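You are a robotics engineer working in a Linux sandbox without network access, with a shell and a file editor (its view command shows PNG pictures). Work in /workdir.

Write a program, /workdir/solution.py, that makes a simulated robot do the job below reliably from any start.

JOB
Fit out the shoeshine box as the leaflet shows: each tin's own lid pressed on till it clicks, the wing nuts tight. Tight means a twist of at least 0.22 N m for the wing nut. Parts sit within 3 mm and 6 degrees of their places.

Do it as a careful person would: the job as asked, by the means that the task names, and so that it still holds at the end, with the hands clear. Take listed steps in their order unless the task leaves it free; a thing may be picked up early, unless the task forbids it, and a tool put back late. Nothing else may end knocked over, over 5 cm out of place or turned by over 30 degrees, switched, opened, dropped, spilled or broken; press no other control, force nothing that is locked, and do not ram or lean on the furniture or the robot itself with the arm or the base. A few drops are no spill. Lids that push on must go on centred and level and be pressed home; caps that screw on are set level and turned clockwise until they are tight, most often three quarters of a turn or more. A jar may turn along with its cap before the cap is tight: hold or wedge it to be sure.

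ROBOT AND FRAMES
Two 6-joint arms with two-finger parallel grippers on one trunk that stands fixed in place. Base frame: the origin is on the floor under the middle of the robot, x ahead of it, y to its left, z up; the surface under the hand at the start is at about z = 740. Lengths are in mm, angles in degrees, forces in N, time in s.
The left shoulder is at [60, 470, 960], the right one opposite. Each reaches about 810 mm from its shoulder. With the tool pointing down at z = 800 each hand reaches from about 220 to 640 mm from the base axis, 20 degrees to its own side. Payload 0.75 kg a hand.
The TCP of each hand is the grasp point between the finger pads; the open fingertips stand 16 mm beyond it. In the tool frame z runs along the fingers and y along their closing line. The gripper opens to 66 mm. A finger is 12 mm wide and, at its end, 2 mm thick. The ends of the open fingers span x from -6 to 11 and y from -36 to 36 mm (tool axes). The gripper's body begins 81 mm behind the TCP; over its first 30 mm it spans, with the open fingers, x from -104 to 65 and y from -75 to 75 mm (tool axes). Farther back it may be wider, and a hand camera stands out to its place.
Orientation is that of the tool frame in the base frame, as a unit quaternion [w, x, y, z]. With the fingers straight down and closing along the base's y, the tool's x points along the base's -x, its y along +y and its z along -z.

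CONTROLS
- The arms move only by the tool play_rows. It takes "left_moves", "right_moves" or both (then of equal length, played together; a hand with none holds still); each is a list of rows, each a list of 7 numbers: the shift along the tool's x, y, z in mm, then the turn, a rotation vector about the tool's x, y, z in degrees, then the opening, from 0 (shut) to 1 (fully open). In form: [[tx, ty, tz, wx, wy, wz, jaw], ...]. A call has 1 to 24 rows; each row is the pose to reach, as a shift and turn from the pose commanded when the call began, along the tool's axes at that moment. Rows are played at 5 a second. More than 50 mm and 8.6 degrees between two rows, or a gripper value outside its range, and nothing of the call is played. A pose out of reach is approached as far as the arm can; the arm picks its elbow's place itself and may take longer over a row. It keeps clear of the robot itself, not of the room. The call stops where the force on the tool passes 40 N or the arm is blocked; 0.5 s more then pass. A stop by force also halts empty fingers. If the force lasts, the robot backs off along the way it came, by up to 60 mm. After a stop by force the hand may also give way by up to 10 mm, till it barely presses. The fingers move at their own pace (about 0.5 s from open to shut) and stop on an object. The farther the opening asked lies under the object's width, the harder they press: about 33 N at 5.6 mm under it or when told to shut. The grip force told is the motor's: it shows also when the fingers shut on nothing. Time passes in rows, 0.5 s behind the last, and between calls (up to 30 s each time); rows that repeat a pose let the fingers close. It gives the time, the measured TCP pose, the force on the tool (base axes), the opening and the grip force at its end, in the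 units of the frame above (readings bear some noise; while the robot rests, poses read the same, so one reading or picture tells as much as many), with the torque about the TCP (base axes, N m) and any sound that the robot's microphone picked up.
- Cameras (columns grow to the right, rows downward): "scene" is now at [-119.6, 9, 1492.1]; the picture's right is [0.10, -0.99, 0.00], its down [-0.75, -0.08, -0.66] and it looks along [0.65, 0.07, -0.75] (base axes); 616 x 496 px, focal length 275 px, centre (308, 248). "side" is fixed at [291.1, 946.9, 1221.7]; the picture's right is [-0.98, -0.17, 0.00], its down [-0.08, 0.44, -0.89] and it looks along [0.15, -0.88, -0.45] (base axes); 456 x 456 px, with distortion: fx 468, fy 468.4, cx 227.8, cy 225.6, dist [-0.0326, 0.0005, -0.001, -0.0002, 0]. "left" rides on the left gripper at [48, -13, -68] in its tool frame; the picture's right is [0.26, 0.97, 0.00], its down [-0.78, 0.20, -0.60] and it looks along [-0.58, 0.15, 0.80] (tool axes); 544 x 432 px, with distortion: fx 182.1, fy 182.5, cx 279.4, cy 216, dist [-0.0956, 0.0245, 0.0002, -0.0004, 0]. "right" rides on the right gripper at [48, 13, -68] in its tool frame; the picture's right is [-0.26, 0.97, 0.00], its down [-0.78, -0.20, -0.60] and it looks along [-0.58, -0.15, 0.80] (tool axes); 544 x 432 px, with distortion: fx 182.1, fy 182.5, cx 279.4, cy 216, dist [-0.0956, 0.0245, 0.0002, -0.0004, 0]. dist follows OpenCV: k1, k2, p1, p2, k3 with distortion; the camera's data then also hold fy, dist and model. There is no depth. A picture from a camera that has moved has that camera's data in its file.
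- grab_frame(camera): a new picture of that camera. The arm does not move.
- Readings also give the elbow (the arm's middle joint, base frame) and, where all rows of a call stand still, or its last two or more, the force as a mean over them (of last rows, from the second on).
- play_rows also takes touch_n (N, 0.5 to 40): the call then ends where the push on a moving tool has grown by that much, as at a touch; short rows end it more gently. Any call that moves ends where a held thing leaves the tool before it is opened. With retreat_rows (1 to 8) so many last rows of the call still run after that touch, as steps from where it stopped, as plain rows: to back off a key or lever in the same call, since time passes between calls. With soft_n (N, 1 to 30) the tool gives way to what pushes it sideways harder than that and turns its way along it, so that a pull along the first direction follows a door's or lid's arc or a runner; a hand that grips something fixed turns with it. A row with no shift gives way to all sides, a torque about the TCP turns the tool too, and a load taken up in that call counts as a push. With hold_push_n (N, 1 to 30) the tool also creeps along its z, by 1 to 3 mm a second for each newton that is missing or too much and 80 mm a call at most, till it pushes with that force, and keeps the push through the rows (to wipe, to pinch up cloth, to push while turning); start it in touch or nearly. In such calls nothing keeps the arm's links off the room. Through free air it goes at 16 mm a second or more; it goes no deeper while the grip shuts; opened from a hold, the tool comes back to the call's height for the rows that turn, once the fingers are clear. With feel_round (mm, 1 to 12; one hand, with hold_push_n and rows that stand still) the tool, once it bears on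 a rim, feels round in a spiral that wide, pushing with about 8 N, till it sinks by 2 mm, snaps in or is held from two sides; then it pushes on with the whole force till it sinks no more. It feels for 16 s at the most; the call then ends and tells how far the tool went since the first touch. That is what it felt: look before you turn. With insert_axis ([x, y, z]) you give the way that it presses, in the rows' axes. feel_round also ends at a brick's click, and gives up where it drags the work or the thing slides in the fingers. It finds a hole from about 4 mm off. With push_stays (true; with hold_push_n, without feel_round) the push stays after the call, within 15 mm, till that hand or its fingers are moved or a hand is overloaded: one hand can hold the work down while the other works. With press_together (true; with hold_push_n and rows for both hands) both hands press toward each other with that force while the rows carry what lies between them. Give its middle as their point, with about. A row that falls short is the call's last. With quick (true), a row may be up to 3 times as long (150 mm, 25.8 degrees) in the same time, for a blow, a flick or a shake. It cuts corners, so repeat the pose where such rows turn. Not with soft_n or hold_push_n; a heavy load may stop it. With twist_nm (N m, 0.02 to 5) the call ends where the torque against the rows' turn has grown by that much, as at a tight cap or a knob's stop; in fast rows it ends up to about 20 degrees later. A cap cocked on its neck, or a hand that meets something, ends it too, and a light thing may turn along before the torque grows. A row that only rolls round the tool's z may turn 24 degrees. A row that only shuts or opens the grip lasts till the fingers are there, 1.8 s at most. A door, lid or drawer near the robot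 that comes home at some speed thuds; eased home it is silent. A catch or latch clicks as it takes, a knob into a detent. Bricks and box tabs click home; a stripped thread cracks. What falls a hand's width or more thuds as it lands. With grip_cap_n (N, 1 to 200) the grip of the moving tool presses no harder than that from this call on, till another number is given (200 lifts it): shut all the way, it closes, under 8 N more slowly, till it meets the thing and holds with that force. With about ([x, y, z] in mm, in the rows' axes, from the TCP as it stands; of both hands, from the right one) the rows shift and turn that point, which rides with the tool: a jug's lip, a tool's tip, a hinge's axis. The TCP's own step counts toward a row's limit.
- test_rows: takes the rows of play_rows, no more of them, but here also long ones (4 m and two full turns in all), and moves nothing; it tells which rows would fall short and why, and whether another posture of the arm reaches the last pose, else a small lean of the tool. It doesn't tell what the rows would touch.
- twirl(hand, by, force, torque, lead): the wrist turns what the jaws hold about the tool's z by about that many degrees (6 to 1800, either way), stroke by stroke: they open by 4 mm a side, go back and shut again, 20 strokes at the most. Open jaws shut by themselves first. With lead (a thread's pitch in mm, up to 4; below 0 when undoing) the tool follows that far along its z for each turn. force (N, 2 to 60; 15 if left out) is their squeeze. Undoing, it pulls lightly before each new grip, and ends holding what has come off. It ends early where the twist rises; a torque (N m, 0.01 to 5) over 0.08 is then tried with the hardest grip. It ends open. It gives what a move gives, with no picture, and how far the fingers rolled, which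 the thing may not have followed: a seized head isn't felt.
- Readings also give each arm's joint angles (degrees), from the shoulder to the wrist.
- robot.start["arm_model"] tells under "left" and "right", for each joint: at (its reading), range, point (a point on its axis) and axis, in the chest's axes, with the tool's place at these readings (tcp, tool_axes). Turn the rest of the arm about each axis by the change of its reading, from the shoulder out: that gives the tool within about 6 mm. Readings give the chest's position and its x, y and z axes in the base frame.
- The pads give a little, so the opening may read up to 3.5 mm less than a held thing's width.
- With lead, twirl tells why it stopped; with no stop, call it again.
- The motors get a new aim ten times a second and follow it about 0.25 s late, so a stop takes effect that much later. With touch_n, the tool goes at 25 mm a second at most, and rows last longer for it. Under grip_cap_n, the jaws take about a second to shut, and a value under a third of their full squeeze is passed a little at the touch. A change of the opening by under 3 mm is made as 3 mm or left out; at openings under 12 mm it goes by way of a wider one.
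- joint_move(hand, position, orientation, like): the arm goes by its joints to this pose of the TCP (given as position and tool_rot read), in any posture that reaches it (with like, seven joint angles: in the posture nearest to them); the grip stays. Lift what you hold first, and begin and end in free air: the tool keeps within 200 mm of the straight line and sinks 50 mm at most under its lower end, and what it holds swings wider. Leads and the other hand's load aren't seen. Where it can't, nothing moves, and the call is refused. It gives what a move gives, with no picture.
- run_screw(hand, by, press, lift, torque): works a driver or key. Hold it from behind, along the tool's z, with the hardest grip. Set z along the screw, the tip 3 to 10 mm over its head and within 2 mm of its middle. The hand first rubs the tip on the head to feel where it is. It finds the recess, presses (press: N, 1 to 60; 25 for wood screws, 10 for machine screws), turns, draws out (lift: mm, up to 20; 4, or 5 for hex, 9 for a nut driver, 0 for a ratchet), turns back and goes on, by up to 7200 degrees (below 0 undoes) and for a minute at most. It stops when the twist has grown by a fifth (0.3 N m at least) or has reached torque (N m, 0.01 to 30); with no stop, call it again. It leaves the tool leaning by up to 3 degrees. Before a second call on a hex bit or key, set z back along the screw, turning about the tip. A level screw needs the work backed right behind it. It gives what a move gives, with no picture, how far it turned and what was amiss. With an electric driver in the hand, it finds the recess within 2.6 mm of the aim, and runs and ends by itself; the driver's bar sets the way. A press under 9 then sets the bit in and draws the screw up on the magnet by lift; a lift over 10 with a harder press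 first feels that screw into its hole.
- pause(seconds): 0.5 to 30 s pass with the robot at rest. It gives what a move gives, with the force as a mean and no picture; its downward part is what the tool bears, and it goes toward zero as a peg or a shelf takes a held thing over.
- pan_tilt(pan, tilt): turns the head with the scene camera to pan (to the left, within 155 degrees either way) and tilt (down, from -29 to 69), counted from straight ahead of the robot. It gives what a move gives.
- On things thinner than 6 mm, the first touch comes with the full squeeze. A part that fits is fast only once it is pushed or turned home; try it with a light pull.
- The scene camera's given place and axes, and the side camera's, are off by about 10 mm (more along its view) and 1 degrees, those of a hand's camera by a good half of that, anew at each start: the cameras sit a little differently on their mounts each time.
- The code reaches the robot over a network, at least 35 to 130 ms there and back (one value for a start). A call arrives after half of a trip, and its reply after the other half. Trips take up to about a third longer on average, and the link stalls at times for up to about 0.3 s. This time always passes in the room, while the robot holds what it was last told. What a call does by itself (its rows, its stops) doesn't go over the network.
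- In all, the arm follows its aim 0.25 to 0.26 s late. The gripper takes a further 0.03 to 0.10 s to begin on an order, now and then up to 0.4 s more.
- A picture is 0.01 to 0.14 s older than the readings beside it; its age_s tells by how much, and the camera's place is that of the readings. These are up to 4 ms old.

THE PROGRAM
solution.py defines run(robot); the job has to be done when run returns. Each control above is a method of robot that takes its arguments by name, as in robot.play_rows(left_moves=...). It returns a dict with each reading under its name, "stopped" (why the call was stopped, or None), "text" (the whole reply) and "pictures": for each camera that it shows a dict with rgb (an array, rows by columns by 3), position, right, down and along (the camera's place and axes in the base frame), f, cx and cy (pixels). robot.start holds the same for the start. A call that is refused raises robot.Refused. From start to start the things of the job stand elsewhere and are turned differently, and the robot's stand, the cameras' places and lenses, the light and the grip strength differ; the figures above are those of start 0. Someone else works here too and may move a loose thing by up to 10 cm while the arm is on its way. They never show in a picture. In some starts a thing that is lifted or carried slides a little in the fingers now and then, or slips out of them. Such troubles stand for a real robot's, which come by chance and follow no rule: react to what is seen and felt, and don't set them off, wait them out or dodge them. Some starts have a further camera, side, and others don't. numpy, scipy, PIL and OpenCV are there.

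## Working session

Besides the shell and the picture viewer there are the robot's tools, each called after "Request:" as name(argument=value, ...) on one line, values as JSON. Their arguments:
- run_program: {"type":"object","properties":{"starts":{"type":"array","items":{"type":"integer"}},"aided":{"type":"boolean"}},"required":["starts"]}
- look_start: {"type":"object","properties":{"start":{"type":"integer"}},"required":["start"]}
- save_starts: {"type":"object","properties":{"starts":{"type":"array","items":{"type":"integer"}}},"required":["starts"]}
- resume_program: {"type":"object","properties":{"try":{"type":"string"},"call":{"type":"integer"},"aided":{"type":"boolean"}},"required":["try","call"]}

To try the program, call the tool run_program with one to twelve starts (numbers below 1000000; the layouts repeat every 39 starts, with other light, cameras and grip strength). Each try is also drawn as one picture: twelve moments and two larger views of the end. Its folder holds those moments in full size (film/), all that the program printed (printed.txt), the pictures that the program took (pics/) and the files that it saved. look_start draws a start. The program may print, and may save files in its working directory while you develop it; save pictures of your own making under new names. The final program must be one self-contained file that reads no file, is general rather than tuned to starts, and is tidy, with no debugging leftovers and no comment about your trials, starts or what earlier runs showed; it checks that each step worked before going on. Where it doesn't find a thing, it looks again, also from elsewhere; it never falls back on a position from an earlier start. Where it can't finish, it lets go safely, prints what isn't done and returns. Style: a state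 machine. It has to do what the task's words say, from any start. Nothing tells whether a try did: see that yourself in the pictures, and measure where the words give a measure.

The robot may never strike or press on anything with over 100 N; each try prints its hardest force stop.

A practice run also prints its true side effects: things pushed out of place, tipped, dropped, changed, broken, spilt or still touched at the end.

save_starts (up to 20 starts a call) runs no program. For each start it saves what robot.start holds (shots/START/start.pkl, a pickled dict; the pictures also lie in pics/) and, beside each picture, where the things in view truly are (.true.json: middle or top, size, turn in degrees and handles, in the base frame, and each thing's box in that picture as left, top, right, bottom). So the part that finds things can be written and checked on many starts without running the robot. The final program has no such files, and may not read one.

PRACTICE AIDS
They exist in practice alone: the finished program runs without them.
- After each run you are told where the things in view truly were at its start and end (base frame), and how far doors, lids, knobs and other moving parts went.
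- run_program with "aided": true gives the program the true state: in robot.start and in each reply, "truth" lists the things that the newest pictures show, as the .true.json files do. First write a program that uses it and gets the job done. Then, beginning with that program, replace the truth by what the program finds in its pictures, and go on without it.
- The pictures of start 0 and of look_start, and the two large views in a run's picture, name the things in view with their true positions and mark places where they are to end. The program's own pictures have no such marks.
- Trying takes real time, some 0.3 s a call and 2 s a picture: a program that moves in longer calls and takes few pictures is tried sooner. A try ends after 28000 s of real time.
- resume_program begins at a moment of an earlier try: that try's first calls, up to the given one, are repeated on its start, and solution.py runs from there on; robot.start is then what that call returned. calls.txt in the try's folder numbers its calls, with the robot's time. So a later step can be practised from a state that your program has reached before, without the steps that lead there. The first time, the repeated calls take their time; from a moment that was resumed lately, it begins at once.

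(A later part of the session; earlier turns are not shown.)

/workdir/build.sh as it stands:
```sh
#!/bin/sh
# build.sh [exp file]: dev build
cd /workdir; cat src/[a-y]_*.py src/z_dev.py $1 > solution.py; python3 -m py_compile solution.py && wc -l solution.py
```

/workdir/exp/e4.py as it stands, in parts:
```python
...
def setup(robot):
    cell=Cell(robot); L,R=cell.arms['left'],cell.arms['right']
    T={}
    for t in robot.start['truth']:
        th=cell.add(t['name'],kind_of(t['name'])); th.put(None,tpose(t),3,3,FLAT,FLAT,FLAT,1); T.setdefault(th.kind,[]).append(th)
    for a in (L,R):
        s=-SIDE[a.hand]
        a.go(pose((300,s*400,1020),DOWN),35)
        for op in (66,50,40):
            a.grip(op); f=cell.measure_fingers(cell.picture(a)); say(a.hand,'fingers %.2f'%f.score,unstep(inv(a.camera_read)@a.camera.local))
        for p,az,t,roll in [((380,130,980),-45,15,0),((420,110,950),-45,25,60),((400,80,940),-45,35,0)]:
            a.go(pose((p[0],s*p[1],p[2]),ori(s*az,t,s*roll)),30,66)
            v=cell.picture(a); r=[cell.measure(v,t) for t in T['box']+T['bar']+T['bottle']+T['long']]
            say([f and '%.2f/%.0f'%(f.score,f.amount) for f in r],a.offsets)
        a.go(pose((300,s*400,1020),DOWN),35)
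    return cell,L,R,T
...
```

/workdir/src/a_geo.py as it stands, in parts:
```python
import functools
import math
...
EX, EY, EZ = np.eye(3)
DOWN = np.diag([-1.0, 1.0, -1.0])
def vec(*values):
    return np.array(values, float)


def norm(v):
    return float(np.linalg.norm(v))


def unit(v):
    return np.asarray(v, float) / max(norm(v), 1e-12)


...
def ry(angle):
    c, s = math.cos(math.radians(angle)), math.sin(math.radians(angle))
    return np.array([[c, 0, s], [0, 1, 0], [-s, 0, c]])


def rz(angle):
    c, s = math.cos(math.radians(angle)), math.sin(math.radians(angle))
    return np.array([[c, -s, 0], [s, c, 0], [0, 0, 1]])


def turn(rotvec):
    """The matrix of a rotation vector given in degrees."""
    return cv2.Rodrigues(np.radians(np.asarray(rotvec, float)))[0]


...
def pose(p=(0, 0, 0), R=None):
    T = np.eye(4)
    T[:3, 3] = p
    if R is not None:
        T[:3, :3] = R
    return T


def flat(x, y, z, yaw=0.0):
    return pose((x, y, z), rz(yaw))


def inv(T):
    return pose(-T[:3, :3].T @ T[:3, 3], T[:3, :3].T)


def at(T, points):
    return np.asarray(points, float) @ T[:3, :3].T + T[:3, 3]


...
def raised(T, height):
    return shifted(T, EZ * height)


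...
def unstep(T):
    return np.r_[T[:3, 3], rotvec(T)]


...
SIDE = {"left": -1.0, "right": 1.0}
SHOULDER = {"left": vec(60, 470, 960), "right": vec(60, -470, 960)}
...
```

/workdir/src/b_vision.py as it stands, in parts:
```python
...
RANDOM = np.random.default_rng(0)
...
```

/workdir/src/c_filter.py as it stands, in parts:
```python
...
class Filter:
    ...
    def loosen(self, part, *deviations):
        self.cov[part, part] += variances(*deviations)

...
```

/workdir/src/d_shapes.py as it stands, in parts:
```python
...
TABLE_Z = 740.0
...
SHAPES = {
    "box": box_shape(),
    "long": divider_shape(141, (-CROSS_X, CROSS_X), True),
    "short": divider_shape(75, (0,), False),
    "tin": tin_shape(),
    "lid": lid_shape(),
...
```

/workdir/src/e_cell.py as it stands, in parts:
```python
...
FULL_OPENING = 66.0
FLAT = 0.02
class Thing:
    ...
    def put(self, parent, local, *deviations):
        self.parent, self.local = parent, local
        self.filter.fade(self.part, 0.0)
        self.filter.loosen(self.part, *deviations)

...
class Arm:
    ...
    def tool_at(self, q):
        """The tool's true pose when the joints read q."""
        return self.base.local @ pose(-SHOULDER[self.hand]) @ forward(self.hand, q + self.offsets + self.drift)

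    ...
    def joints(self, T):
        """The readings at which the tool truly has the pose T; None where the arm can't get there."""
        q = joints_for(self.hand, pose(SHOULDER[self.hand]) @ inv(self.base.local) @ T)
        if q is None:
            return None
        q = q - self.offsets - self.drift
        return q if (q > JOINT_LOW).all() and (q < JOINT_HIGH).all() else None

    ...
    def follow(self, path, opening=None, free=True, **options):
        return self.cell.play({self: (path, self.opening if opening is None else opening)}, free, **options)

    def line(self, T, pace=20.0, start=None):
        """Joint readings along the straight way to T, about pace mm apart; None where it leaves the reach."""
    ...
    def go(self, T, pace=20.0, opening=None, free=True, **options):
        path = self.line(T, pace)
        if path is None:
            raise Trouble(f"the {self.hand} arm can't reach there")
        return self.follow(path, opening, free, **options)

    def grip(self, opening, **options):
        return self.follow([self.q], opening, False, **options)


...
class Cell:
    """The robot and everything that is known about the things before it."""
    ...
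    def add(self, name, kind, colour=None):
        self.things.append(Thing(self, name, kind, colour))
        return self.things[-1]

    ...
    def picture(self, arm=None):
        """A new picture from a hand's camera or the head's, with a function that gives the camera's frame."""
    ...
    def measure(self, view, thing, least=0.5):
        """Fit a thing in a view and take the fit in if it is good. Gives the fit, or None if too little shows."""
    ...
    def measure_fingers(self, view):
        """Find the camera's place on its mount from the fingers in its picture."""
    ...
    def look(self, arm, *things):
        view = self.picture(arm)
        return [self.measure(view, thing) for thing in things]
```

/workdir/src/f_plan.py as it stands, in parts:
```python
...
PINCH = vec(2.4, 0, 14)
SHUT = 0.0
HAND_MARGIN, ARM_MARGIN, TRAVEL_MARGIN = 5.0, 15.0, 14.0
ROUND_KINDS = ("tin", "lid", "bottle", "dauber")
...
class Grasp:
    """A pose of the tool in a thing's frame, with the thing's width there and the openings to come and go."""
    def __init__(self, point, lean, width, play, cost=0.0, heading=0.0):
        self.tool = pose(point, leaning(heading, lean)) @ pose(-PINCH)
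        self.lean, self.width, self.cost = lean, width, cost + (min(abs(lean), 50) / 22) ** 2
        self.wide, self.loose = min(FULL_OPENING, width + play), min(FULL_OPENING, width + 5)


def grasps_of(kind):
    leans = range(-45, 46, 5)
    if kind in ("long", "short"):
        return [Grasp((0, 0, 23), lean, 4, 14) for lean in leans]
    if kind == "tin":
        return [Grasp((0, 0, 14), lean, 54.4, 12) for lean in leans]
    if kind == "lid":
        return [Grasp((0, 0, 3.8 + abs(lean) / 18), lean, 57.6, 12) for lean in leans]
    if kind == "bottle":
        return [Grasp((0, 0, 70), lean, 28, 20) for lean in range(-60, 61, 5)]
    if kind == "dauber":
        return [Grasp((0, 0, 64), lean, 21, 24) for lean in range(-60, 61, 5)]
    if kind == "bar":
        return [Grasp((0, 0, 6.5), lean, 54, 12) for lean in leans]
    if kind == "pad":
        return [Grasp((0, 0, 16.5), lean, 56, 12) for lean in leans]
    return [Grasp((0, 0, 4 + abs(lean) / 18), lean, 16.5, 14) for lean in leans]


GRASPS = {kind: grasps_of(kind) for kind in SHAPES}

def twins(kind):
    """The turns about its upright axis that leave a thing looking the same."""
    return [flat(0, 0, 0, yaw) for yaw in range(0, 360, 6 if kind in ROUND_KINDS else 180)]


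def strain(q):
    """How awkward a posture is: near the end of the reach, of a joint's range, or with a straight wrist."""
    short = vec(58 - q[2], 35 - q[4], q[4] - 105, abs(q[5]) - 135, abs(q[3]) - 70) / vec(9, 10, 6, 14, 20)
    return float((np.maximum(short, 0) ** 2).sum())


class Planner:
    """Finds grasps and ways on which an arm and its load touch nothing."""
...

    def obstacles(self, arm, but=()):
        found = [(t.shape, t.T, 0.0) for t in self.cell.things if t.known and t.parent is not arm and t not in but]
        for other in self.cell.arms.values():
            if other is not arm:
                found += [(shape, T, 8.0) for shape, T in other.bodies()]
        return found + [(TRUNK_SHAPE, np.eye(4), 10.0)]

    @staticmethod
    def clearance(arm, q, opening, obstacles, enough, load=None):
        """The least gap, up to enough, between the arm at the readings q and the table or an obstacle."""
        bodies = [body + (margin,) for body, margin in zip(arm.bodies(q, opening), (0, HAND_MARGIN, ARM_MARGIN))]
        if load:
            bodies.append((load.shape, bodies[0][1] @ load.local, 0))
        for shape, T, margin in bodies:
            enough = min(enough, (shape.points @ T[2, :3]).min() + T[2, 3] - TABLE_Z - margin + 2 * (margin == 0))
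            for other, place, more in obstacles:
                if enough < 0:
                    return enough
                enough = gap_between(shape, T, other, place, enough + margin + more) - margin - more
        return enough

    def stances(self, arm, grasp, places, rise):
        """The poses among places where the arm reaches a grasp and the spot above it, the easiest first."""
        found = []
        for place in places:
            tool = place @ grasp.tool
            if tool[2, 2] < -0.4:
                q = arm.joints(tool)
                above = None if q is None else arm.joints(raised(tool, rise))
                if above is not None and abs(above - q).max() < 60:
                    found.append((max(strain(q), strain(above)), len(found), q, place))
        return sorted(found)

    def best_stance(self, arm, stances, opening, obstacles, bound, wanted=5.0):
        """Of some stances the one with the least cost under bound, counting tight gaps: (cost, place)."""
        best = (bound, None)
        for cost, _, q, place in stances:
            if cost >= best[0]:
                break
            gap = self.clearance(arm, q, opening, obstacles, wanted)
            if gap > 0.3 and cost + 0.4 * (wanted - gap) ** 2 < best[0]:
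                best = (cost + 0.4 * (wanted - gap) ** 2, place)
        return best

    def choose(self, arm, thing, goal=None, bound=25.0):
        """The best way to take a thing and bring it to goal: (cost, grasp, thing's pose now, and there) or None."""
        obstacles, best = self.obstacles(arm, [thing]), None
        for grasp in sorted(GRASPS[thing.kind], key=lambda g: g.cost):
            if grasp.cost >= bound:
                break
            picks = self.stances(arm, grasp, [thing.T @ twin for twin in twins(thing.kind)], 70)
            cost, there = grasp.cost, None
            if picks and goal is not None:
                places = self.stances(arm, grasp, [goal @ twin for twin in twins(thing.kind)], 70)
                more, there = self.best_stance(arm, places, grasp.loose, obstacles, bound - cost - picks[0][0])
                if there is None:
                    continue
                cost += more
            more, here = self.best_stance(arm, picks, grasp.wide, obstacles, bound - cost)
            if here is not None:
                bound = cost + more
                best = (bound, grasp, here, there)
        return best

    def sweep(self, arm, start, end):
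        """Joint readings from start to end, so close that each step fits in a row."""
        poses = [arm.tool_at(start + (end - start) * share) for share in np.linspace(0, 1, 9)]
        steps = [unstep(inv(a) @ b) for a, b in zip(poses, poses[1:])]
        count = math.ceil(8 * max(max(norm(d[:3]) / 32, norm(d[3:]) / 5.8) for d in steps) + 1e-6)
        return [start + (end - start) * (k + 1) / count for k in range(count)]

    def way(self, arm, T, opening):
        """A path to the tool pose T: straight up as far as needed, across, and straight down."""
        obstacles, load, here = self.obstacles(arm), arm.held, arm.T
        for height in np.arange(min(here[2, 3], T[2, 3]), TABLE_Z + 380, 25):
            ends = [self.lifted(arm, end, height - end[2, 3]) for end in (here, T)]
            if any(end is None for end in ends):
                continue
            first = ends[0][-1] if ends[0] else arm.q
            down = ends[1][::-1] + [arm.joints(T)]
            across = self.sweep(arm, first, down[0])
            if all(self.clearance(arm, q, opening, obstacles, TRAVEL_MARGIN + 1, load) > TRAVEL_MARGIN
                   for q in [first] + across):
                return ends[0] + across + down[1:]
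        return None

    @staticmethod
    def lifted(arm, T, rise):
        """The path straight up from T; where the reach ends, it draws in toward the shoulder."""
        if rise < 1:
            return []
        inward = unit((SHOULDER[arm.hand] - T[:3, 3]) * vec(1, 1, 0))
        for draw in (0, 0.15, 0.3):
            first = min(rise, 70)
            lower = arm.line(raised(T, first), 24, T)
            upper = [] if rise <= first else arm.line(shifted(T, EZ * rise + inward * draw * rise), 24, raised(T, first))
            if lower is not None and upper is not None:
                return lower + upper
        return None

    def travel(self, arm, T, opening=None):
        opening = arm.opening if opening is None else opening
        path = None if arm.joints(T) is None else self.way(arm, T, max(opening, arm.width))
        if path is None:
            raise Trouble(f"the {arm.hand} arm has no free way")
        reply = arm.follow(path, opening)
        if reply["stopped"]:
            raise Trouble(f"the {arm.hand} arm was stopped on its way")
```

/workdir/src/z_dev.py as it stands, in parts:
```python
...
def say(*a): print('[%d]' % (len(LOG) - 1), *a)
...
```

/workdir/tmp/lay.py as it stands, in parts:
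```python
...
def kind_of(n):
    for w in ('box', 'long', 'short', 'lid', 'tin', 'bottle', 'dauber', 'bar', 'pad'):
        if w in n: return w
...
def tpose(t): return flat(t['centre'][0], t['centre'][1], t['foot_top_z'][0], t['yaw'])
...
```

```bash
cd /workdir && python3 - <<'E'
s=open('/workdir/src/f_plan.py').read()
s=s.replace("HAND_MARGIN, ARM_MARGIN, TRAVEL_MARGIN = 5.0, 15.0, 14.0","HAND_MARGIN, ARM_MARGIN, TRAVEL_MARGIN = 2.0, 15.0, 14.0")
s=s.replace("min(FULL_OPENING, width + 5)","min(FULL_OPENING, width + 3)")
s=s.replace('''    if kind in ("long", "short"):
        return [Grasp((0, 0, 23), lean, 4, 14) for lean in leans]
''','''    if kind == "long":
        return [Grasp((0, 0, 23), lean, 4, 14) for lean in leans]
    if kind == "short":
        return [Grasp((x, 0, 23), lean, 4, 14) for lean in leans for x in (-20, 20)]
''').replace("Grasp((0, 0, 14), lean, 54.4, 12)","Grasp((0, 0, 18), lean, 54.4, 12)").replace("Grasp((0, 0, 3.8 + abs(lean) / 18), lean, 57.6, 12)","Grasp((0, 0, 4.2 + abs(lean) / 25), lean, 57.6, 12)")
s=s.replace('''    def choose(self, arm, thing, goal=None, bound=25.0):''','''    def choose(self, arm, thing, goal=None, drops=(0,), bound=25.0):''')
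s=s.replace('''    def stances(self, arm, grasp, places, rise):
        """The poses among places where the arm reaches a grasp and the spot above it, the easiest first."""
        found = []
        for place in places:
            tool = place @ grasp.tool
            if tool[2, 2] < -0.4:
                q = arm.joints(tool)
                above = None if q is None else arm.joints(raised(tool, rise))
                if above is not None and abs(above - q).max() < 60:
                    found.append((max(strain(q), strain(above)), len(found), q, place))
        return sorted(found)

    def best_stance(self, arm, stances, opening, obstacles, bound, wanted=5.0):
        """Of some stances the one with the least cost under bound, counting tight gaps: (cost, place)."""
        best = (bound, None)
        for cost, _, q, place in stances:
            if cost >= best[0]:
                break
            gap = self.clearance(arm, q, opening, obstacles, wanted)
            if gap > 0.3 and cost + 0.4 * (wanted - gap) ** 2 < best[0]:
                best = (cost + 0.4 * (wanted - gap) ** 2, place)
        return best
''','''    @staticmethod
    def stances(arm, grasp, place, kind):
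        """The twins of a thing at place with which the arm reaches a grasp and above it, the easiest first."""
        found = []
        for twin in TWINS[kind]:
            tool = place @ twin @ grasp.tool
            q = arm.joints(tool) if tool[2, 2] < -0.4 else None
            above = None if q is None else arm.joints(raised(tool, 60))
            if above is not None and abs(above - q).max() < 60:
                found.append(Stance(max(strain(q), strain(above)), twin, tool))
        return sorted(found, key=lambda stance: stance.cost)

    def best_stance(self, arm, stances, opening, obstacles, bound, wanted, drops=(0,)):
        """Of some stances the cheapest under bound, counting gaps under wanted and the height to let go from."""
        best = None
        for stance in stances:
            for drop in drops:
                cost, q = stance.cost + 0.6 * (drop - drops[0]), arm.joints(raised(stance.tool, drop))
                if cost >= bound or q is None:
                    break
                gap = self.clearance(arm, q, opening, obstacles, wanted)
                cost += 8 * (1 - gap / wanted) ** 2
                if gap > 0.3 and cost < bound:
                    bound, best = cost, Stance(cost, stance.twin, stance.tool, drop)
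                if gap < -0.6 * (drops[-1] - drop) - 3:
                    break
        return best
''')
a=s.index('        """The best way to take a thing'); b=s.index('    def sweep')
s=s[:a]+'''        """The best way to take a thing and bring it to goal, or None."""
        obstacles, best = self.obstacles(arm, [thing]), None
        for grasp in sorted(GRASPS[thing.kind], key=lambda g: g.cost):
            picks = self.stances(arm, grasp, thing.T, thing.kind) if grasp.cost < bound else []
            if not picks:
                continue
            cost, place = grasp.cost, None
            if goal is not None:
                places, left = self.stances(arm, grasp, goal, thing.kind), bound - cost - picks[0].cost
                place = self.best_stance(arm, places, grasp.loose, obstacles, left, 3.0, drops)
                if place is None:
                    continue
                cost += place.cost
            pick = self.best_stance(arm, picks, grasp.wide, obstacles, bound - cost, 4.0)
            if pick is not None:
                bound = cost + pick.cost
                best = Plan(bound, arm, grasp, pick, place)
        return best

'''+s[b:]
a=s.index('def twins(kind)'); b=s.index('def strain')
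s=s[:a].rstrip()+'''
TWINS = {kind: [flat(0, 0, 0, yaw) for yaw in range(0, 360, 5 if kind in ROUND_KINDS else 180)] for kind in SHAPES}
Stance = collections.namedtuple("Stance", "cost twin tool drop", defaults=[0])
Plan = collections.namedtuple("Plan", "cost arm grasp pick place")


'''+s[b:]
open('/workdir/src/f_plan.py','w').write(s)
s=open('/workdir/src/a_geo.py').read()
s=s.replace("import functools","import collections\nimport functools")
open('/workdir/src/a_geo.py','w').write(s)
E
cat > exp/lib1.py <<'E'
def fs(f): return '-' if f is None else '%.2f/%.0f'%(f.score,f.amount)
def tr(robot,name):
    return [(t['centre'],t['yaw'],t['tilt']) for t in robot.last_truth if name in t['name']]
def setup(robot):
    cell=Cell(robot); cell.P=P=Planner(cell); T={}; seen={}
    for a in cell.arms.values(): a.go(pose((250,-SIDE[a.hand]*520,1080),DOWN),35)
    v=cell.picture()
    for t in robot.last_truth:
        th=cell.add(t['name'],kind_of(t['name'])); th.put(None,tpose(t),2,2,FLAT,FLAT,FLAT,1); T.setdefault(th.kind,[]).append(th)
    box=T['box'][0]
    for a in cell.arms.values():
        s=-SIDE[a.hand]
        for p,az,t,roll,op in [((380,200,1000),-45,15,0,66),((420,130,960),-45,25,60,50),((380,100,950),-45,35,0,40)]:
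            P.travel(a,pose((p[0],s*p[1],p[2]),rz(s*az)@ry(-t)@rz(s*roll)@DOWN),op)
            v=cell.picture(a); f=cell.measure_fingers(v); r=[cell.measure(v,t) for t in T['box']+T['bar']]
        say(a.hand,fs(f),[fs(f) for f in r],a.offsets)
        park(cell,a)
    return cell,cell.arms['left'],cell.arms['right'],T,box
def park(cell,a): cell.P.travel(a,pose((250,-SIDE[a.hand]*520,1080),DOWN))
def pick(cell,plan,th):
    a,g=plan.arm,plan.grasp; rel=plan.pick.twin@g.tool
    top=at(th.T,th.shape.points)[:,2].max()-at(th.T@rel,PINCH)[2]
    cell.P.travel(a,raised(th.T@rel,top+30),g.wide)
    f1,=cell.look(a,th)
    a.go(raised(th.T@rel,top+10),10); f2,=cell.look(a,th)
    a.go(th.T@rel,8); e=unstep(inv(th.T@rel)@a.T)
    a.grip(SHUT); w=a.width
    th.put(a,inv(a.T)@th.T@plan.pick.twin,1,1,1.5,2,2,1.5); l0=th.local
    a.go(raised(a.T,30),8); f3,=cell.look(a,th)
    say('pick',th.name,a.hand,'lean',g.lean,fs(f1),fs(f2),fs(f3),'err',e,'w',w,a.width,'inhand',unstep(inv(l0)@th.local))
def rel(th,box,seat): return unstep(inv(box.T@seat)@th.T)
def hover(cell,a,th,box,seat,entry):
    tool=lambda h: raised(box.T@seat@inv(th.local),h)
    cell.P.travel(a,tool(entry+30)); r=cell.look(a,box,th); say(' hover',[fs(f) for f in r],rel(th,box,seat))
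    a.go(tool(entry+10),8); r=cell.look(a,box,th); say(' hover',[fs(f) for f in r],rel(th,box,seat))
    a.go(tool(entry+3),3); say(' hover',rel(th,box,seat))
    return tool
def feel(a,push,width,n=2):
    return a.follow([a.q]*n,hold_push_n=push,feel_round=width,insert_axis=(-a.T[2,:3]).tolist())
def release(cell,a,th,box,g,seat):
    a.grip(g.loose+2); th.put(box,inv(box.T)@th.T,1,1,2,2,2,1)
    a.go(raised(a.T,45),10); r=cell.look(a,box,th); say(' released',[fs(f) for f in r],rel(th,box,seat),tr(cell.robot,th.name))
E
cat > exp/e6.py <<'E'
def main(robot):
    cell,L,R,T,box=setup(robot); P=cell.P
    for th,slot,entry in ((T['long'][0],flat(0,0,12),32),(T['short'][0],flat(47,0,12,90),32),(T['short'][1],flat(-47,0,12,90),32)):
        plan=P.choose(R,th,box.T@slot); seat=slot@plan.place.twin
        pick(cell,plan,th); tool=hover(cell,R,th,box,seat,entry)
        for k in range(2):
            o=feel(R,8,3); cell.filter.loosen(th.part,.5,.3,1,1,4,.5); cell.filter.loosen(box.part,1,1,0,0,0,.5)
            r=cell.look(R,box,th); say(' felt',[fs(f) for f in r],rel(th,box,seat),R.force,tr(robot,th.name))
            if rel(th,box,seat)[2]<2: break
        release(cell,R,th,box,plan.grasp,seat)
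E
./build.sh "exp/lib1.py exp/e6.py"
```

```text
1306 solution.py
```

Request:
run_program(starts=[29,16], aided=true)

```text
start 29: the program ran to its end; ended at 36 s after 17 calls; force stops 0; side effects: none; picture: runs/013_start29/film.png
truly, at the start (base frame, mm): shoeshine box middle [447.0, 59.0, 815.0], turned -88.0 degrees; long divider middle [455.0, -170.0, 764.0], turned 0.0 degrees; short divider middle [455.0, -212.0, 764.0], turned 0.0 degrees; short divider middle [455.0, -254.0, 764.0], turned 0.0 degrees; small black polish tin middle [419.0, 386.0, 751.0], turned -76.0 degrees; small brown polish tin middle [510.0, 397.0, 751.0], turned -14.0 degrees; small neutral polish tin middle [436.0, 295.0, 751.0], turned -165.0 degrees; blue-capped bottle middle [669.0, 321.0, 784.0], turned -118.0 degrees; red-capped bottle middle [586.0, 341.0, 784.0], turned -6.0 degrees; round dauber middle [676.0, -260.0, 782.0], turned 114.0 degrees; round dauber middle [586.0, 9.0, 782.0], turned -12.0 degrees; footrest bar middle [293.0, 31.0, 748.0], turned -84.0 degrees; rubber-topped foot pad middle [371.0, -445.0, 753.0], turned 11.0 degrees; black tin lid middle [618.0, 443.0, 745.0], turned -43.0 degrees; brown tin lid middle [614.0, 149.0, 745.0], turned -53.0 degrees; neutral tin lid middle [310.0, 425.0, 745.0], turned -59.0 degrees
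truly, at the end (base frame, mm): shoeshine box middle [447.0, 59.0, 815.0], turned -88.0 degrees; long divider middle [455.0, -170.0, 764.0], turned 0.0 degrees; short divider middle [455.0, -212.0, 764.0], turned 0.0 degrees; short divider middle [455.0, -254.0, 764.0], turned 0.0 degrees; small black polish tin middle [419.0, 386.0, 751.0], turned -76.0 degrees; small brown polish tin middle [510.0, 397.0, 751.0], turned -14.0 degrees; small neutral polish tin middle [436.0, 295.0, 751.0], turned -165.0 degrees; blue-capped bottle middle [669.0, 321.0, 784.0], turned -118.0 degrees; red-capped bottle middle [586.0, 341.0, 784.0], turned -6.0 degrees; round dauber middle [676.0, -260.0, 782.0], turned 114.0 degrees; round dauber middle [586.0, 9.0, 782.0], turned -12.0 degrees; footrest bar middle [293.0, 31.0, 748.0], turned -84.0 degrees; rubber-topped foot pad middle [371.0, -445.0, 753.0], turned 11.0 degrees; black tin lid middle [618.0, 443.0, 745.0], turned -43.0 degrees; brown tin lid middle [614.0, 149.0, 745.0], turned -53.0 degrees; neutral tin lid middle [310.0, 425.0, 745.0], turned -59.0 degrees
[9] left 0.92/182 ['0.86/572', '0.95/60'] [-0.78 -0.1  -0.2   2.51  1.4   2.95]
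[16] right 0.92/184 ['0.82/475', '0.95/59'] [ 0.26 -0.14  0.09  0.13 -2.16 -2.  ]
Traceback (most recent call last):
  File "solution.py", line 1246, in run
    try: main(Rec(robot))
         ~~~~^^^^^^^^^^^^
  File "solution.py", line 1300, in main
    plan=P.choose(R,th,box.T@slot); seat=slot@plan.place.twin
                                              ^^^^^^^^^^
AttributeError: 'NoneType' object has no attribute 'place'
calls 18 real 20 cpu 1

start 16: the program ran to its end; ended at 45 s after 25 calls; force stops 0; side effects: long divider is still touched; picture: runs/013_start16/film.png
truly, at the start (base frame, mm): shoeshine box middle [492.0, 50.0, 815.0], turned -90.0 degrees; long divider middle [473.0, -178.0, 764.0], turned -8.0 degrees; short divider middle [468.0, -220.0, 764.0], turned -8.0 degrees; short divider middle [462.0, -262.0, 764.0], turned -8.0 degrees; small black polish tin middle [420.0, 395.0, 751.0], turned -170.0 degrees; small brown polish tin middle [436.0, 532.0, 751.0], turned -154.0 degrees; small neutral polish tin middle [384.0, 294.0, 751.0], turned 156.0 degrees; blue-capped bottle middle [470.0, 290.0, 784.0], turned -160.0 degrees; red-capped bottle middle [318.0, 423.0, 784.0], turned 143.0 degrees; round dauber middle [619.0, -276.0, 782.0], turned -160.0 degrees; round dauber middle [612.0, -86.0, 782.0], turned -138.0 degrees; footrest bar middle [285.0, 21.0, 748.0], turned -90.0 degrees; rubber-topped foot pad middle [710.0, -412.0, 753.0], turned -72.0 degrees; black tin lid middle [316.0, 540.0, 745.0], turned 52.0 degrees; brown tin lid middle [633.0, 345.0, 745.0], turned 119.0 degrees; neutral tin lid middle [520.0, 399.0, 745.0], turned 23.0 degrees
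truly, at the end (base frame, mm): shoeshine box middle [492.0, 50.0, 815.0], turned -90.0 degrees; long divider middle [472.0, -179.0, 792.0], turned -8.0 degrees; short divider middle [467.0, -222.0, 764.0], turned -7.0 degrees; short divider middle [462.0, -263.0, 764.0], turned -7.0 degrees; small black polish tin middle [420.0, 395.0, 751.0], turned -170.0 degrees; small brown polish tin middle [436.0, 532.0, 751.0], turned -154.0 degrees; small neutral polish tin middle [384.0, 294.0, 751.0], turned 156.0 degrees; blue-capped bottle middle [470.0, 290.0, 784.0], turned -160.0 degrees; red-capped bottle middle [318.0, 423.0, 784.0], turned 143.0 degrees; round dauber middle [619.0, -276.0, 782.0], turned -160.0 degrees; round dauber middle [612.0, -86.0, 782.0], turned -138.0 degrees; footrest bar middle [285.0, 21.0, 748.0], turned -90.0 degrees; rubber-topped foot pad middle [710.0, -412.0, 753.0], turned -72.0 degrees; black tin lid middle [316.0, 540.0, 745.0], turned 52.0 degrees; brown tin lid middle [633.0, 345.0, 745.0], turned 119.0 degrees; neutral tin lid middle [520.0, 399.0, 745.0], turned 23.0 degrees
[9] left 0.91/184 ['0.84/561', '0.94/54'] [ 0.11 -0.12  0.02 -0.04 -1.11  3.46]
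[16] right 0.91/186 ['0.83/403', '0.81/66'] [-0.39 -0.18  0.18  1.51  1.47  0.1 ]
[25] pick long divider right lean 35 0.80/76 0.81/82 0.82/34 err [ 1.11 -1.29  1.99  0.01  0.08 -0.06] w 3.0 3.0 inhand [ 0.35 -1.1   0.11 -0.33 -0.14 -0.13]
Traceback (most recent call last):
  File "solution.py", line 1246, in run
    try: main(Rec(robot))
         ~~~~^^^^^^^^^^^^
  File "solution.py", line 1301, in main
    pick(cell,plan,th); tool=hover(cell,R,th,box,seat,entry)
                             ~~~~~^^^^^^^^^^^^^^^^^^^^^^^^^^
  File "solution.py", line 1288, in hover
    cell.P.travel(a,tool(entry+30)); r=cell.look(a,box,th); say(' hover',[fs(f) for f in r],rel(th,box,seat))
    ~~~~~~~~~~~~~^^^^^^^^^^^^^^^^^^
  File "solution.py", line 1215, in travel
    raise Trouble(f"the {arm.hand} arm has no free way")
<run_path>.Trouble: the right arm has no free way
calls 26 real 27 cpu 1
```

```bash
cd /workdir && python3 - <<'E'
s=open('/workdir/src/f_plan.py').read()
a=s.index('    def way(self'); b=s.index('    def travel')
s=s[:a]+'''    def way(self, arm, T, opening):
        """A free path to the tool pose T: up as far as needed, across, and down. None if there is none."""
        obstacles, load, ends = self.obstacles(arm), arm.held, (arm.T, T)
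        gaps = [self.clearance(arm, q, opening, obstacles, TRAVEL_MARGIN, load) for q in (arm.q, arm.joints(T))]

        def free(q):
            here = arm.tool_at(q)
            margin = min(TRAVEL_MARGIN, *(gap - 1.5 + 0.12 * norm(unstep(inv(end) @ here) * vec(1, 1, 1, 2, 2, 2))
                                          for gap, end in zip(gaps, ends)))
            return self.clearance(arm, q, opening, obstacles, margin + 1, load) > margin

        def leg(end, height, freedom):
            rise = max(0.0, height - end[2, 3])
            inward = unit((SHOULDER[arm.hand] - end[:3, 3]) * vec(1, 1, 0))
            bend = raised(end, min(rise, RANDOM.uniform(10, 70) if freedom else 999))
            aside = freedom * (inward * RANDOM.uniform(0, 120) + vec(*RANDOM.normal(0, 25, 2), 0))
            swing = freedom * (np.cross(EZ, inward) * RANDOM.uniform(0, 20) + EZ * RANDOM.normal(0, 15))
            top = pose(end[:3, 3] + EZ * rise + aside, turn(swing) @ end[:3, :3])
            parts = [arm.line(bend, 24, end) if rise else [], arm.line(top, 24, bend) if freedom else []]
            if None not in parts and all(free(q) for q in (parts[0] + parts[1])[::-1]):
                return [arm.joints(end)] + parts[0] + parts[1]
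            return None

        for freedom, tries in ((0, 1), (0.5, 4), (1, 8)):
            for height in np.repeat(np.arange(min(end[2, 3] for end in ends), TABLE_Z + 360, 25), tries):
                up = leg(ends[0], height, freedom * RANDOM.integers(2))
                down = up and leg(ends[1], height, freedom * RANDOM.integers(2))
                across = down and self.sweep(arm, arm.q if len(up) == 1 else up[-1], down[-1])
                if across and all(free(across[k]) for k in RANDOM.permutation(len(across))):
                    return up[1:] + across + down[-2::-1]
        return None

'''+s[b:]
open('/workdir/src/f_plan.py','w').write(s)
s=open('/workdir/exp/lib1.py').read()
s=s.replace("""    cell.P.travel(a,tool(entry+30)); r=cell.look(a,box,th); say(' hover',[fs(f) for f in r],rel(th,box,seat))
""","""    sw=flat(0,0,0,20*SIDE[a.hand]*-1 if th.kind=='long' else 0)
    cell.P.travel(a,raised(box.T@seat@sw@inv(th.local),entry+22)); r=cell.look(a,box,th); say(' hover',[fs(f) for f in r],rel(th,box,seat))
    if th.kind=='long':
        a.go(raised(box.T@seat@sw@inv(th.local),entry+14),8); r=cell.look(a,box,th); say(' hover',[fs(f) for f in r],rel(th,box,seat))
""").replace("a.go(tool(entry+10),8); r","a.go(tool(entry+10),4); r")
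open('/workdir/exp/lib1.py','w').write(s)
E
echo "    import os; print(os.getcwd(),os.path.exists('/workdir/runs'))" >> exp/e6.py
./build.sh "exp/lib1.py exp/e6.py"
```

```text
1313 solution.py
```

Request:
run_program(starts=[36,26], aided=true)

```text
start 36: the program ran to its end; ended at 171 s after 77 calls; force stops 0; side effects: none; picture: runs/014_start36/film.png
truly, at the start (base frame, mm): shoeshine box middle [470.0, -5.0, 815.0], turned -80.0 degrees; long divider middle [451.0, -223.0, 764.0], turned -2.0 degrees; short divider middle [449.0, -265.0, 764.0], turned -2.0 degrees; short divider middle [448.0, -307.0, 764.0], turned -2.0 degrees; small black polish tin middle [379.0, 315.0, 751.0], turned -66.0 degrees; small brown polish tin middle [507.0, 215.0, 751.0], turned 48.0 degrees; small neutral polish tin middle [522.0, 357.0, 751.0], turned -41.0 degrees; blue-capped bottle middle [602.0, 310.0, 784.0], turned -179.0 degrees; red-capped bottle middle [621.0, 56.0, 784.0], turned -19.0 degrees; round dauber middle [527.0, -479.0, 782.0], turned 22.0 degrees; round dauber middle [719.0, -403.0, 782.0], turned 73.0 degrees; footrest bar middle [285.0, -14.0, 748.0], turned -92.0 degrees; rubber-topped foot pad middle [395.0, -400.0, 760.0], turned 0.0 degrees; black tin lid middle [520.0, 446.0, 745.0], turned -95.0 degrees; brown tin lid middle [331.0, 215.0, 745.0], turned -179.0 degrees; neutral tin lid middle [269.0, 361.0, 745.0], turned -102.0 degrees
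truly, at the end (base frame, mm): shoeshine box middle [472.0, -4.0, 815.0], turned -80.0 degrees; long divider middle [472.0, -4.0, 770.0], turned 100.0 degrees; short divider middle [480.0, -50.0, 770.0], turned 10.0 degrees; short divider middle [464.0, 42.0, 770.0], turned -170.0 degrees; small black polish tin middle [379.0, 315.0, 751.0], turned -66.0 degrees; small brown polish tin middle [507.0, 215.0, 751.0], turned 48.0 degrees; small neutral polish tin middle [522.0, 357.0, 751.0], turned -41.0 degrees; blue-capped bottle middle [602.0, 310.0, 784.0], turned -179.0 degrees; red-capped bottle middle [621.0, 56.0, 784.0], turned -19.0 degrees; round dauber middle [527.0, -479.0, 782.0], turned 22.0 degrees; round dauber middle [719.0, -403.0, 782.0], turned 73.0 degrees; footrest bar middle [285.0, -14.0, 748.0], turned -92.0 degrees; rubber-topped foot pad middle [395.0, -400.0, 760.0], turned 0.0 degrees; black tin lid middle [520.0, 446.0, 745.0], turned -95.0 degrees; brown tin lid middle [331.0, 215.0, 745.0], turned -179.0 degrees; neutral tin lid middle [269.0, 361.0, 745.0], turned -102.0 degrees
[9] left 0.91/185 ['0.83/504', '0.94/75'] [-0.47 -0.14 -0.05  1.65  0.43 -1.51]
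[16] right 0.92/183 ['0.85/573', '0.89/55'] [-0.84 -0.3   0.36  3.25 -1.7   2.27]
[25] pick long divider right lean 30 0.82/66 0.81/55 0.75/36 err [-0.63 -0.33 -0.23  0.04 -0.09 -0.1 ] w 2.9 2.9 inhand [-0.15  0.16  0.07  0.14  0.22 -0.02]
[28]  hover ['0.83/390', '0.92/36'] [ -1.38   0.47  50.96   0.42  -0.02 -19.85]
[30]  hover ['0.83/383', '0.86/36'] [  3.01  -0.74  48.36  -0.46  -0.5  -19.81]
[32]  hover ['0.86/339', '0.86/36'] [ 0.77 -1.65 43.99 -0.34 -0.23 -0.03]
[33]  hover [ 0.64 -0.02 34.58 -0.    0.12  0.04]
[34]    !! play_rows None ['the right tool went since the first touch: [-0.5, 0.4, -0.7]']
[35]  felt ['0.79/264', '0.91/36'] [ 1.6  -0.26 -0.09 -1.22 -0.36  0.14] [-1.5 -0.3  6.8] [([470.0, -4.0, 770.0], 100.0, 2)]
[38]  released ['0.83/327', '0.86/52'] [-1.99 -0.36 -0.84  0.09  0.46 -0.29] [([469.0, -7.0, 770.0], 100.0, 0)]
[47] pick short divider right lean 10 0.74/49 0.79/66 0.74/34 err [ 0.12  0.42  0.34  0.03 -0.06 -0.22] w 2.9 2.9 inhand [ 0.33  0.51 -0.05  0.04 -0.1   0.33]
[49]  hover ['0.80/429', '0.81/34'] [-1.12  2.65 53.79 -0.15 -0.29  0.47]
[51]  hover ['0.80/421', '0.81/34'] [ 1.24 -0.87 42.02 -0.18 -0.12 -0.38]
[52]  hover [ 1.25 -1.03 34.19  0.25  0.03 -0.17]
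[53]    !! play_rows None ['the right tool went since the first touch: [0.6, 1.1, -0.9]']
[54]  felt ['0.74/282', '0.89/24'] [-0.13  0.46  0.26  0.08 -1.31  0.33] [-5.2 -6.8 11.8] [([478.0, -50.0, 770.0], 10.0, 0), ([448.0, -307.0, 764.0], -2.0, 0)]
[57]  released ['0.79/321', '0.82/25'] [-5.84  0.02 -4.46  1.29 -0.27  0.11] [([478.0, -50.0, 770.0], 10.0, 0), ([448.0, -307.0, 764.0], -2.0, 0)]
[65] pick short divider right lean -30 0.89/58 0.92/72 0.93/42 err [-0.49  0.96  0.38  0.01  0.24 -0.38] w 2.9 2.9 inhand [ 0.18  0.3  -0.19 -0.05 -0.11  0.26]
[69]  hover ['0.81/493', '0.91/43'] [-2.31 -2.03 54.76 -0.35  0.24 -0.17]
[71]  hover ['0.82/467', '0.91/43'] [-0.24 -0.38 43.1   0.1   0.07 -0.06]
[72]  hover [-1.08  0.63 34.68 -0.06  0.03 -0.  ]
[73]    !! play_rows None ['the right tool went since the first touch: [1.1, 2.8, -0.1]']
[74]  felt ['0.78/286', '0.91/36'] [-0.08 -0.39  1.56 -0.18  1.44 -0.36] [0.  0.2 9.1] [([480.0, -49.0, 770.0], 9.0, 0), ([464.0, 44.0, 770.0], -171.0, 0)]
[77]  released ['0.78/372', '0.79/48'] [ 4.36  0.27 -4.3   0.44  0.71 -0.04] [([480.0, -50.0, 770.0], 10.0, 0), ([464.0, 42.0, 770.0], -170.0, 0)]
/workdir/runs/014_start36 True
calls 78 real 179 cpu 5

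start 26: the program ran to its end; ended at 44 s after 25 calls; force stops 0; side effects: long divider is still touched; picture: runs/014_start26/film.png
truly, at the start (base frame, mm): shoeshine box middle [505.0, -20.0, 815.0], turned -90.0 degrees; long divider middle [488.0, -216.0, 764.0], turned -3.0 degrees; short divider middle [486.0, -258.0, 764.0], turned -3.0 degrees; short divider middle [484.0, -300.0, 764.0], turned -3.0 degrees; small black polish tin middle [362.0, 327.0, 751.0], turned 13.0 degrees; small brown polish tin middle [686.0, 282.0, 751.0], turned -127.0 degrees; small neutral polish tin middle [645.0, 201.0, 751.0], turned -90.0 degrees; blue-capped bottle middle [463.0, 307.0, 784.0], turned -1.0 degrees; red-capped bottle middle [576.0, 256.0, 784.0], turned -14.0 degrees; round dauber middle [687.0, -416.0, 782.0], turned -133.0 degrees; round dauber middle [317.0, -430.0, 782.0], turned -131.0 degrees; footrest bar middle [365.0, 5.0, 748.0], turned -87.0 degrees; rubber-topped foot pad middle [458.0, -391.0, 760.0], turned 4.0 degrees; black tin lid middle [474.0, 222.0, 745.0], turned 53.0 degrees; brown tin lid middle [368.0, 221.0, 745.0], turned -93.0 degrees; neutral tin lid middle [655.0, 422.0, 745.0], turned -89.0 degrees
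truly, at the end (base frame, mm): shoeshine box middle [505.0, -20.0, 815.0], turned -90.0 degrees; long divider middle [488.0, -215.0, 794.0], turned -3.0 degrees; short divider middle [486.0, -258.0, 764.0], turned -3.0 degrees; short divider middle [484.0, -300.0, 764.0], turned -3.0 degrees; small black polish tin middle [362.0, 327.0, 751.0], turned 13.0 degrees; small brown polish tin middle [686.0, 282.0, 751.0], turned -127.0 degrees; small neutral polish tin middle [645.0, 201.0, 751.0], turned -90.0 degrees; blue-capped bottle middle [463.0, 307.0, 784.0], turned -1.0 degrees; red-capped bottle middle [576.0, 256.0, 784.0], turned -14.0 degrees; round dauber middle [687.0, -416.0, 782.0], turned -133.0 degrees; round dauber middle [317.0, -430.0, 782.0], turned -131.0 degrees; footrest bar middle [365.0, 5.0, 748.0], turned -87.0 degrees; rubber-topped foot pad middle [458.0, -391.0, 760.0], turned 4.0 degrees; black tin lid middle [474.0, 222.0, 745.0], turned 53.0 degrees; brown tin lid middle [368.0, 221.0, 745.0], turned -93.0 degrees; neutral tin lid middle [655.0, 422.0, 745.0], turned -89.0 degrees
[9] left 0.88/176 ['0.88/457', '0.81/113'] [-0.07  0.04 -0.05  0.08  0.15  2.4 ]
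[16] right 0.89/182 ['0.84/530', '0.75/111'] [-0.64 -0.04  0.15  1.57 -0.59  3.79]
[25] pick long divider right lean 30 0.84/89 0.72/86 0.77/53 err [-1.25  1.29  1.15 -0.2  -0.3  -0.16] w 2.8 2.8 inhand [ 0.16  0.99  0.18 -0.11 -0.25  0.15]
Traceback (most recent call last):
  File "solution.py", line 1249, in run
    try: main(Rec(robot))
         ~~~~^^^^^^^^^^^^
  File "solution.py", line 1307, in main
    pick(cell,plan,th); tool=hover(cell,R,th,box,seat,entry)
                             ~~~~~^^^^^^^^^^^^^^^^^^^^^^^^^^
  File "solution.py", line 1292, in hover
    cell.P.travel(a,raised(box.T@seat@sw@inv(th.local),entry+22)); r=cell.look(a,box,th); say(' hover',[fs(f) for f in r],rel(th,box,seat))
    ~~~~~~~~~~~~~^^^^^^^^^^^^^^^^^^^^^^^^^^^^^^^^^^^^^^^^^^^^^^^^
  File "solution.py", line 1218, in travel
    raise Trouble(f"the {arm.hand} arm has no free way")
<run_path>.Trouble: the right arm has no free way
calls 26 real 28 cpu 4
```

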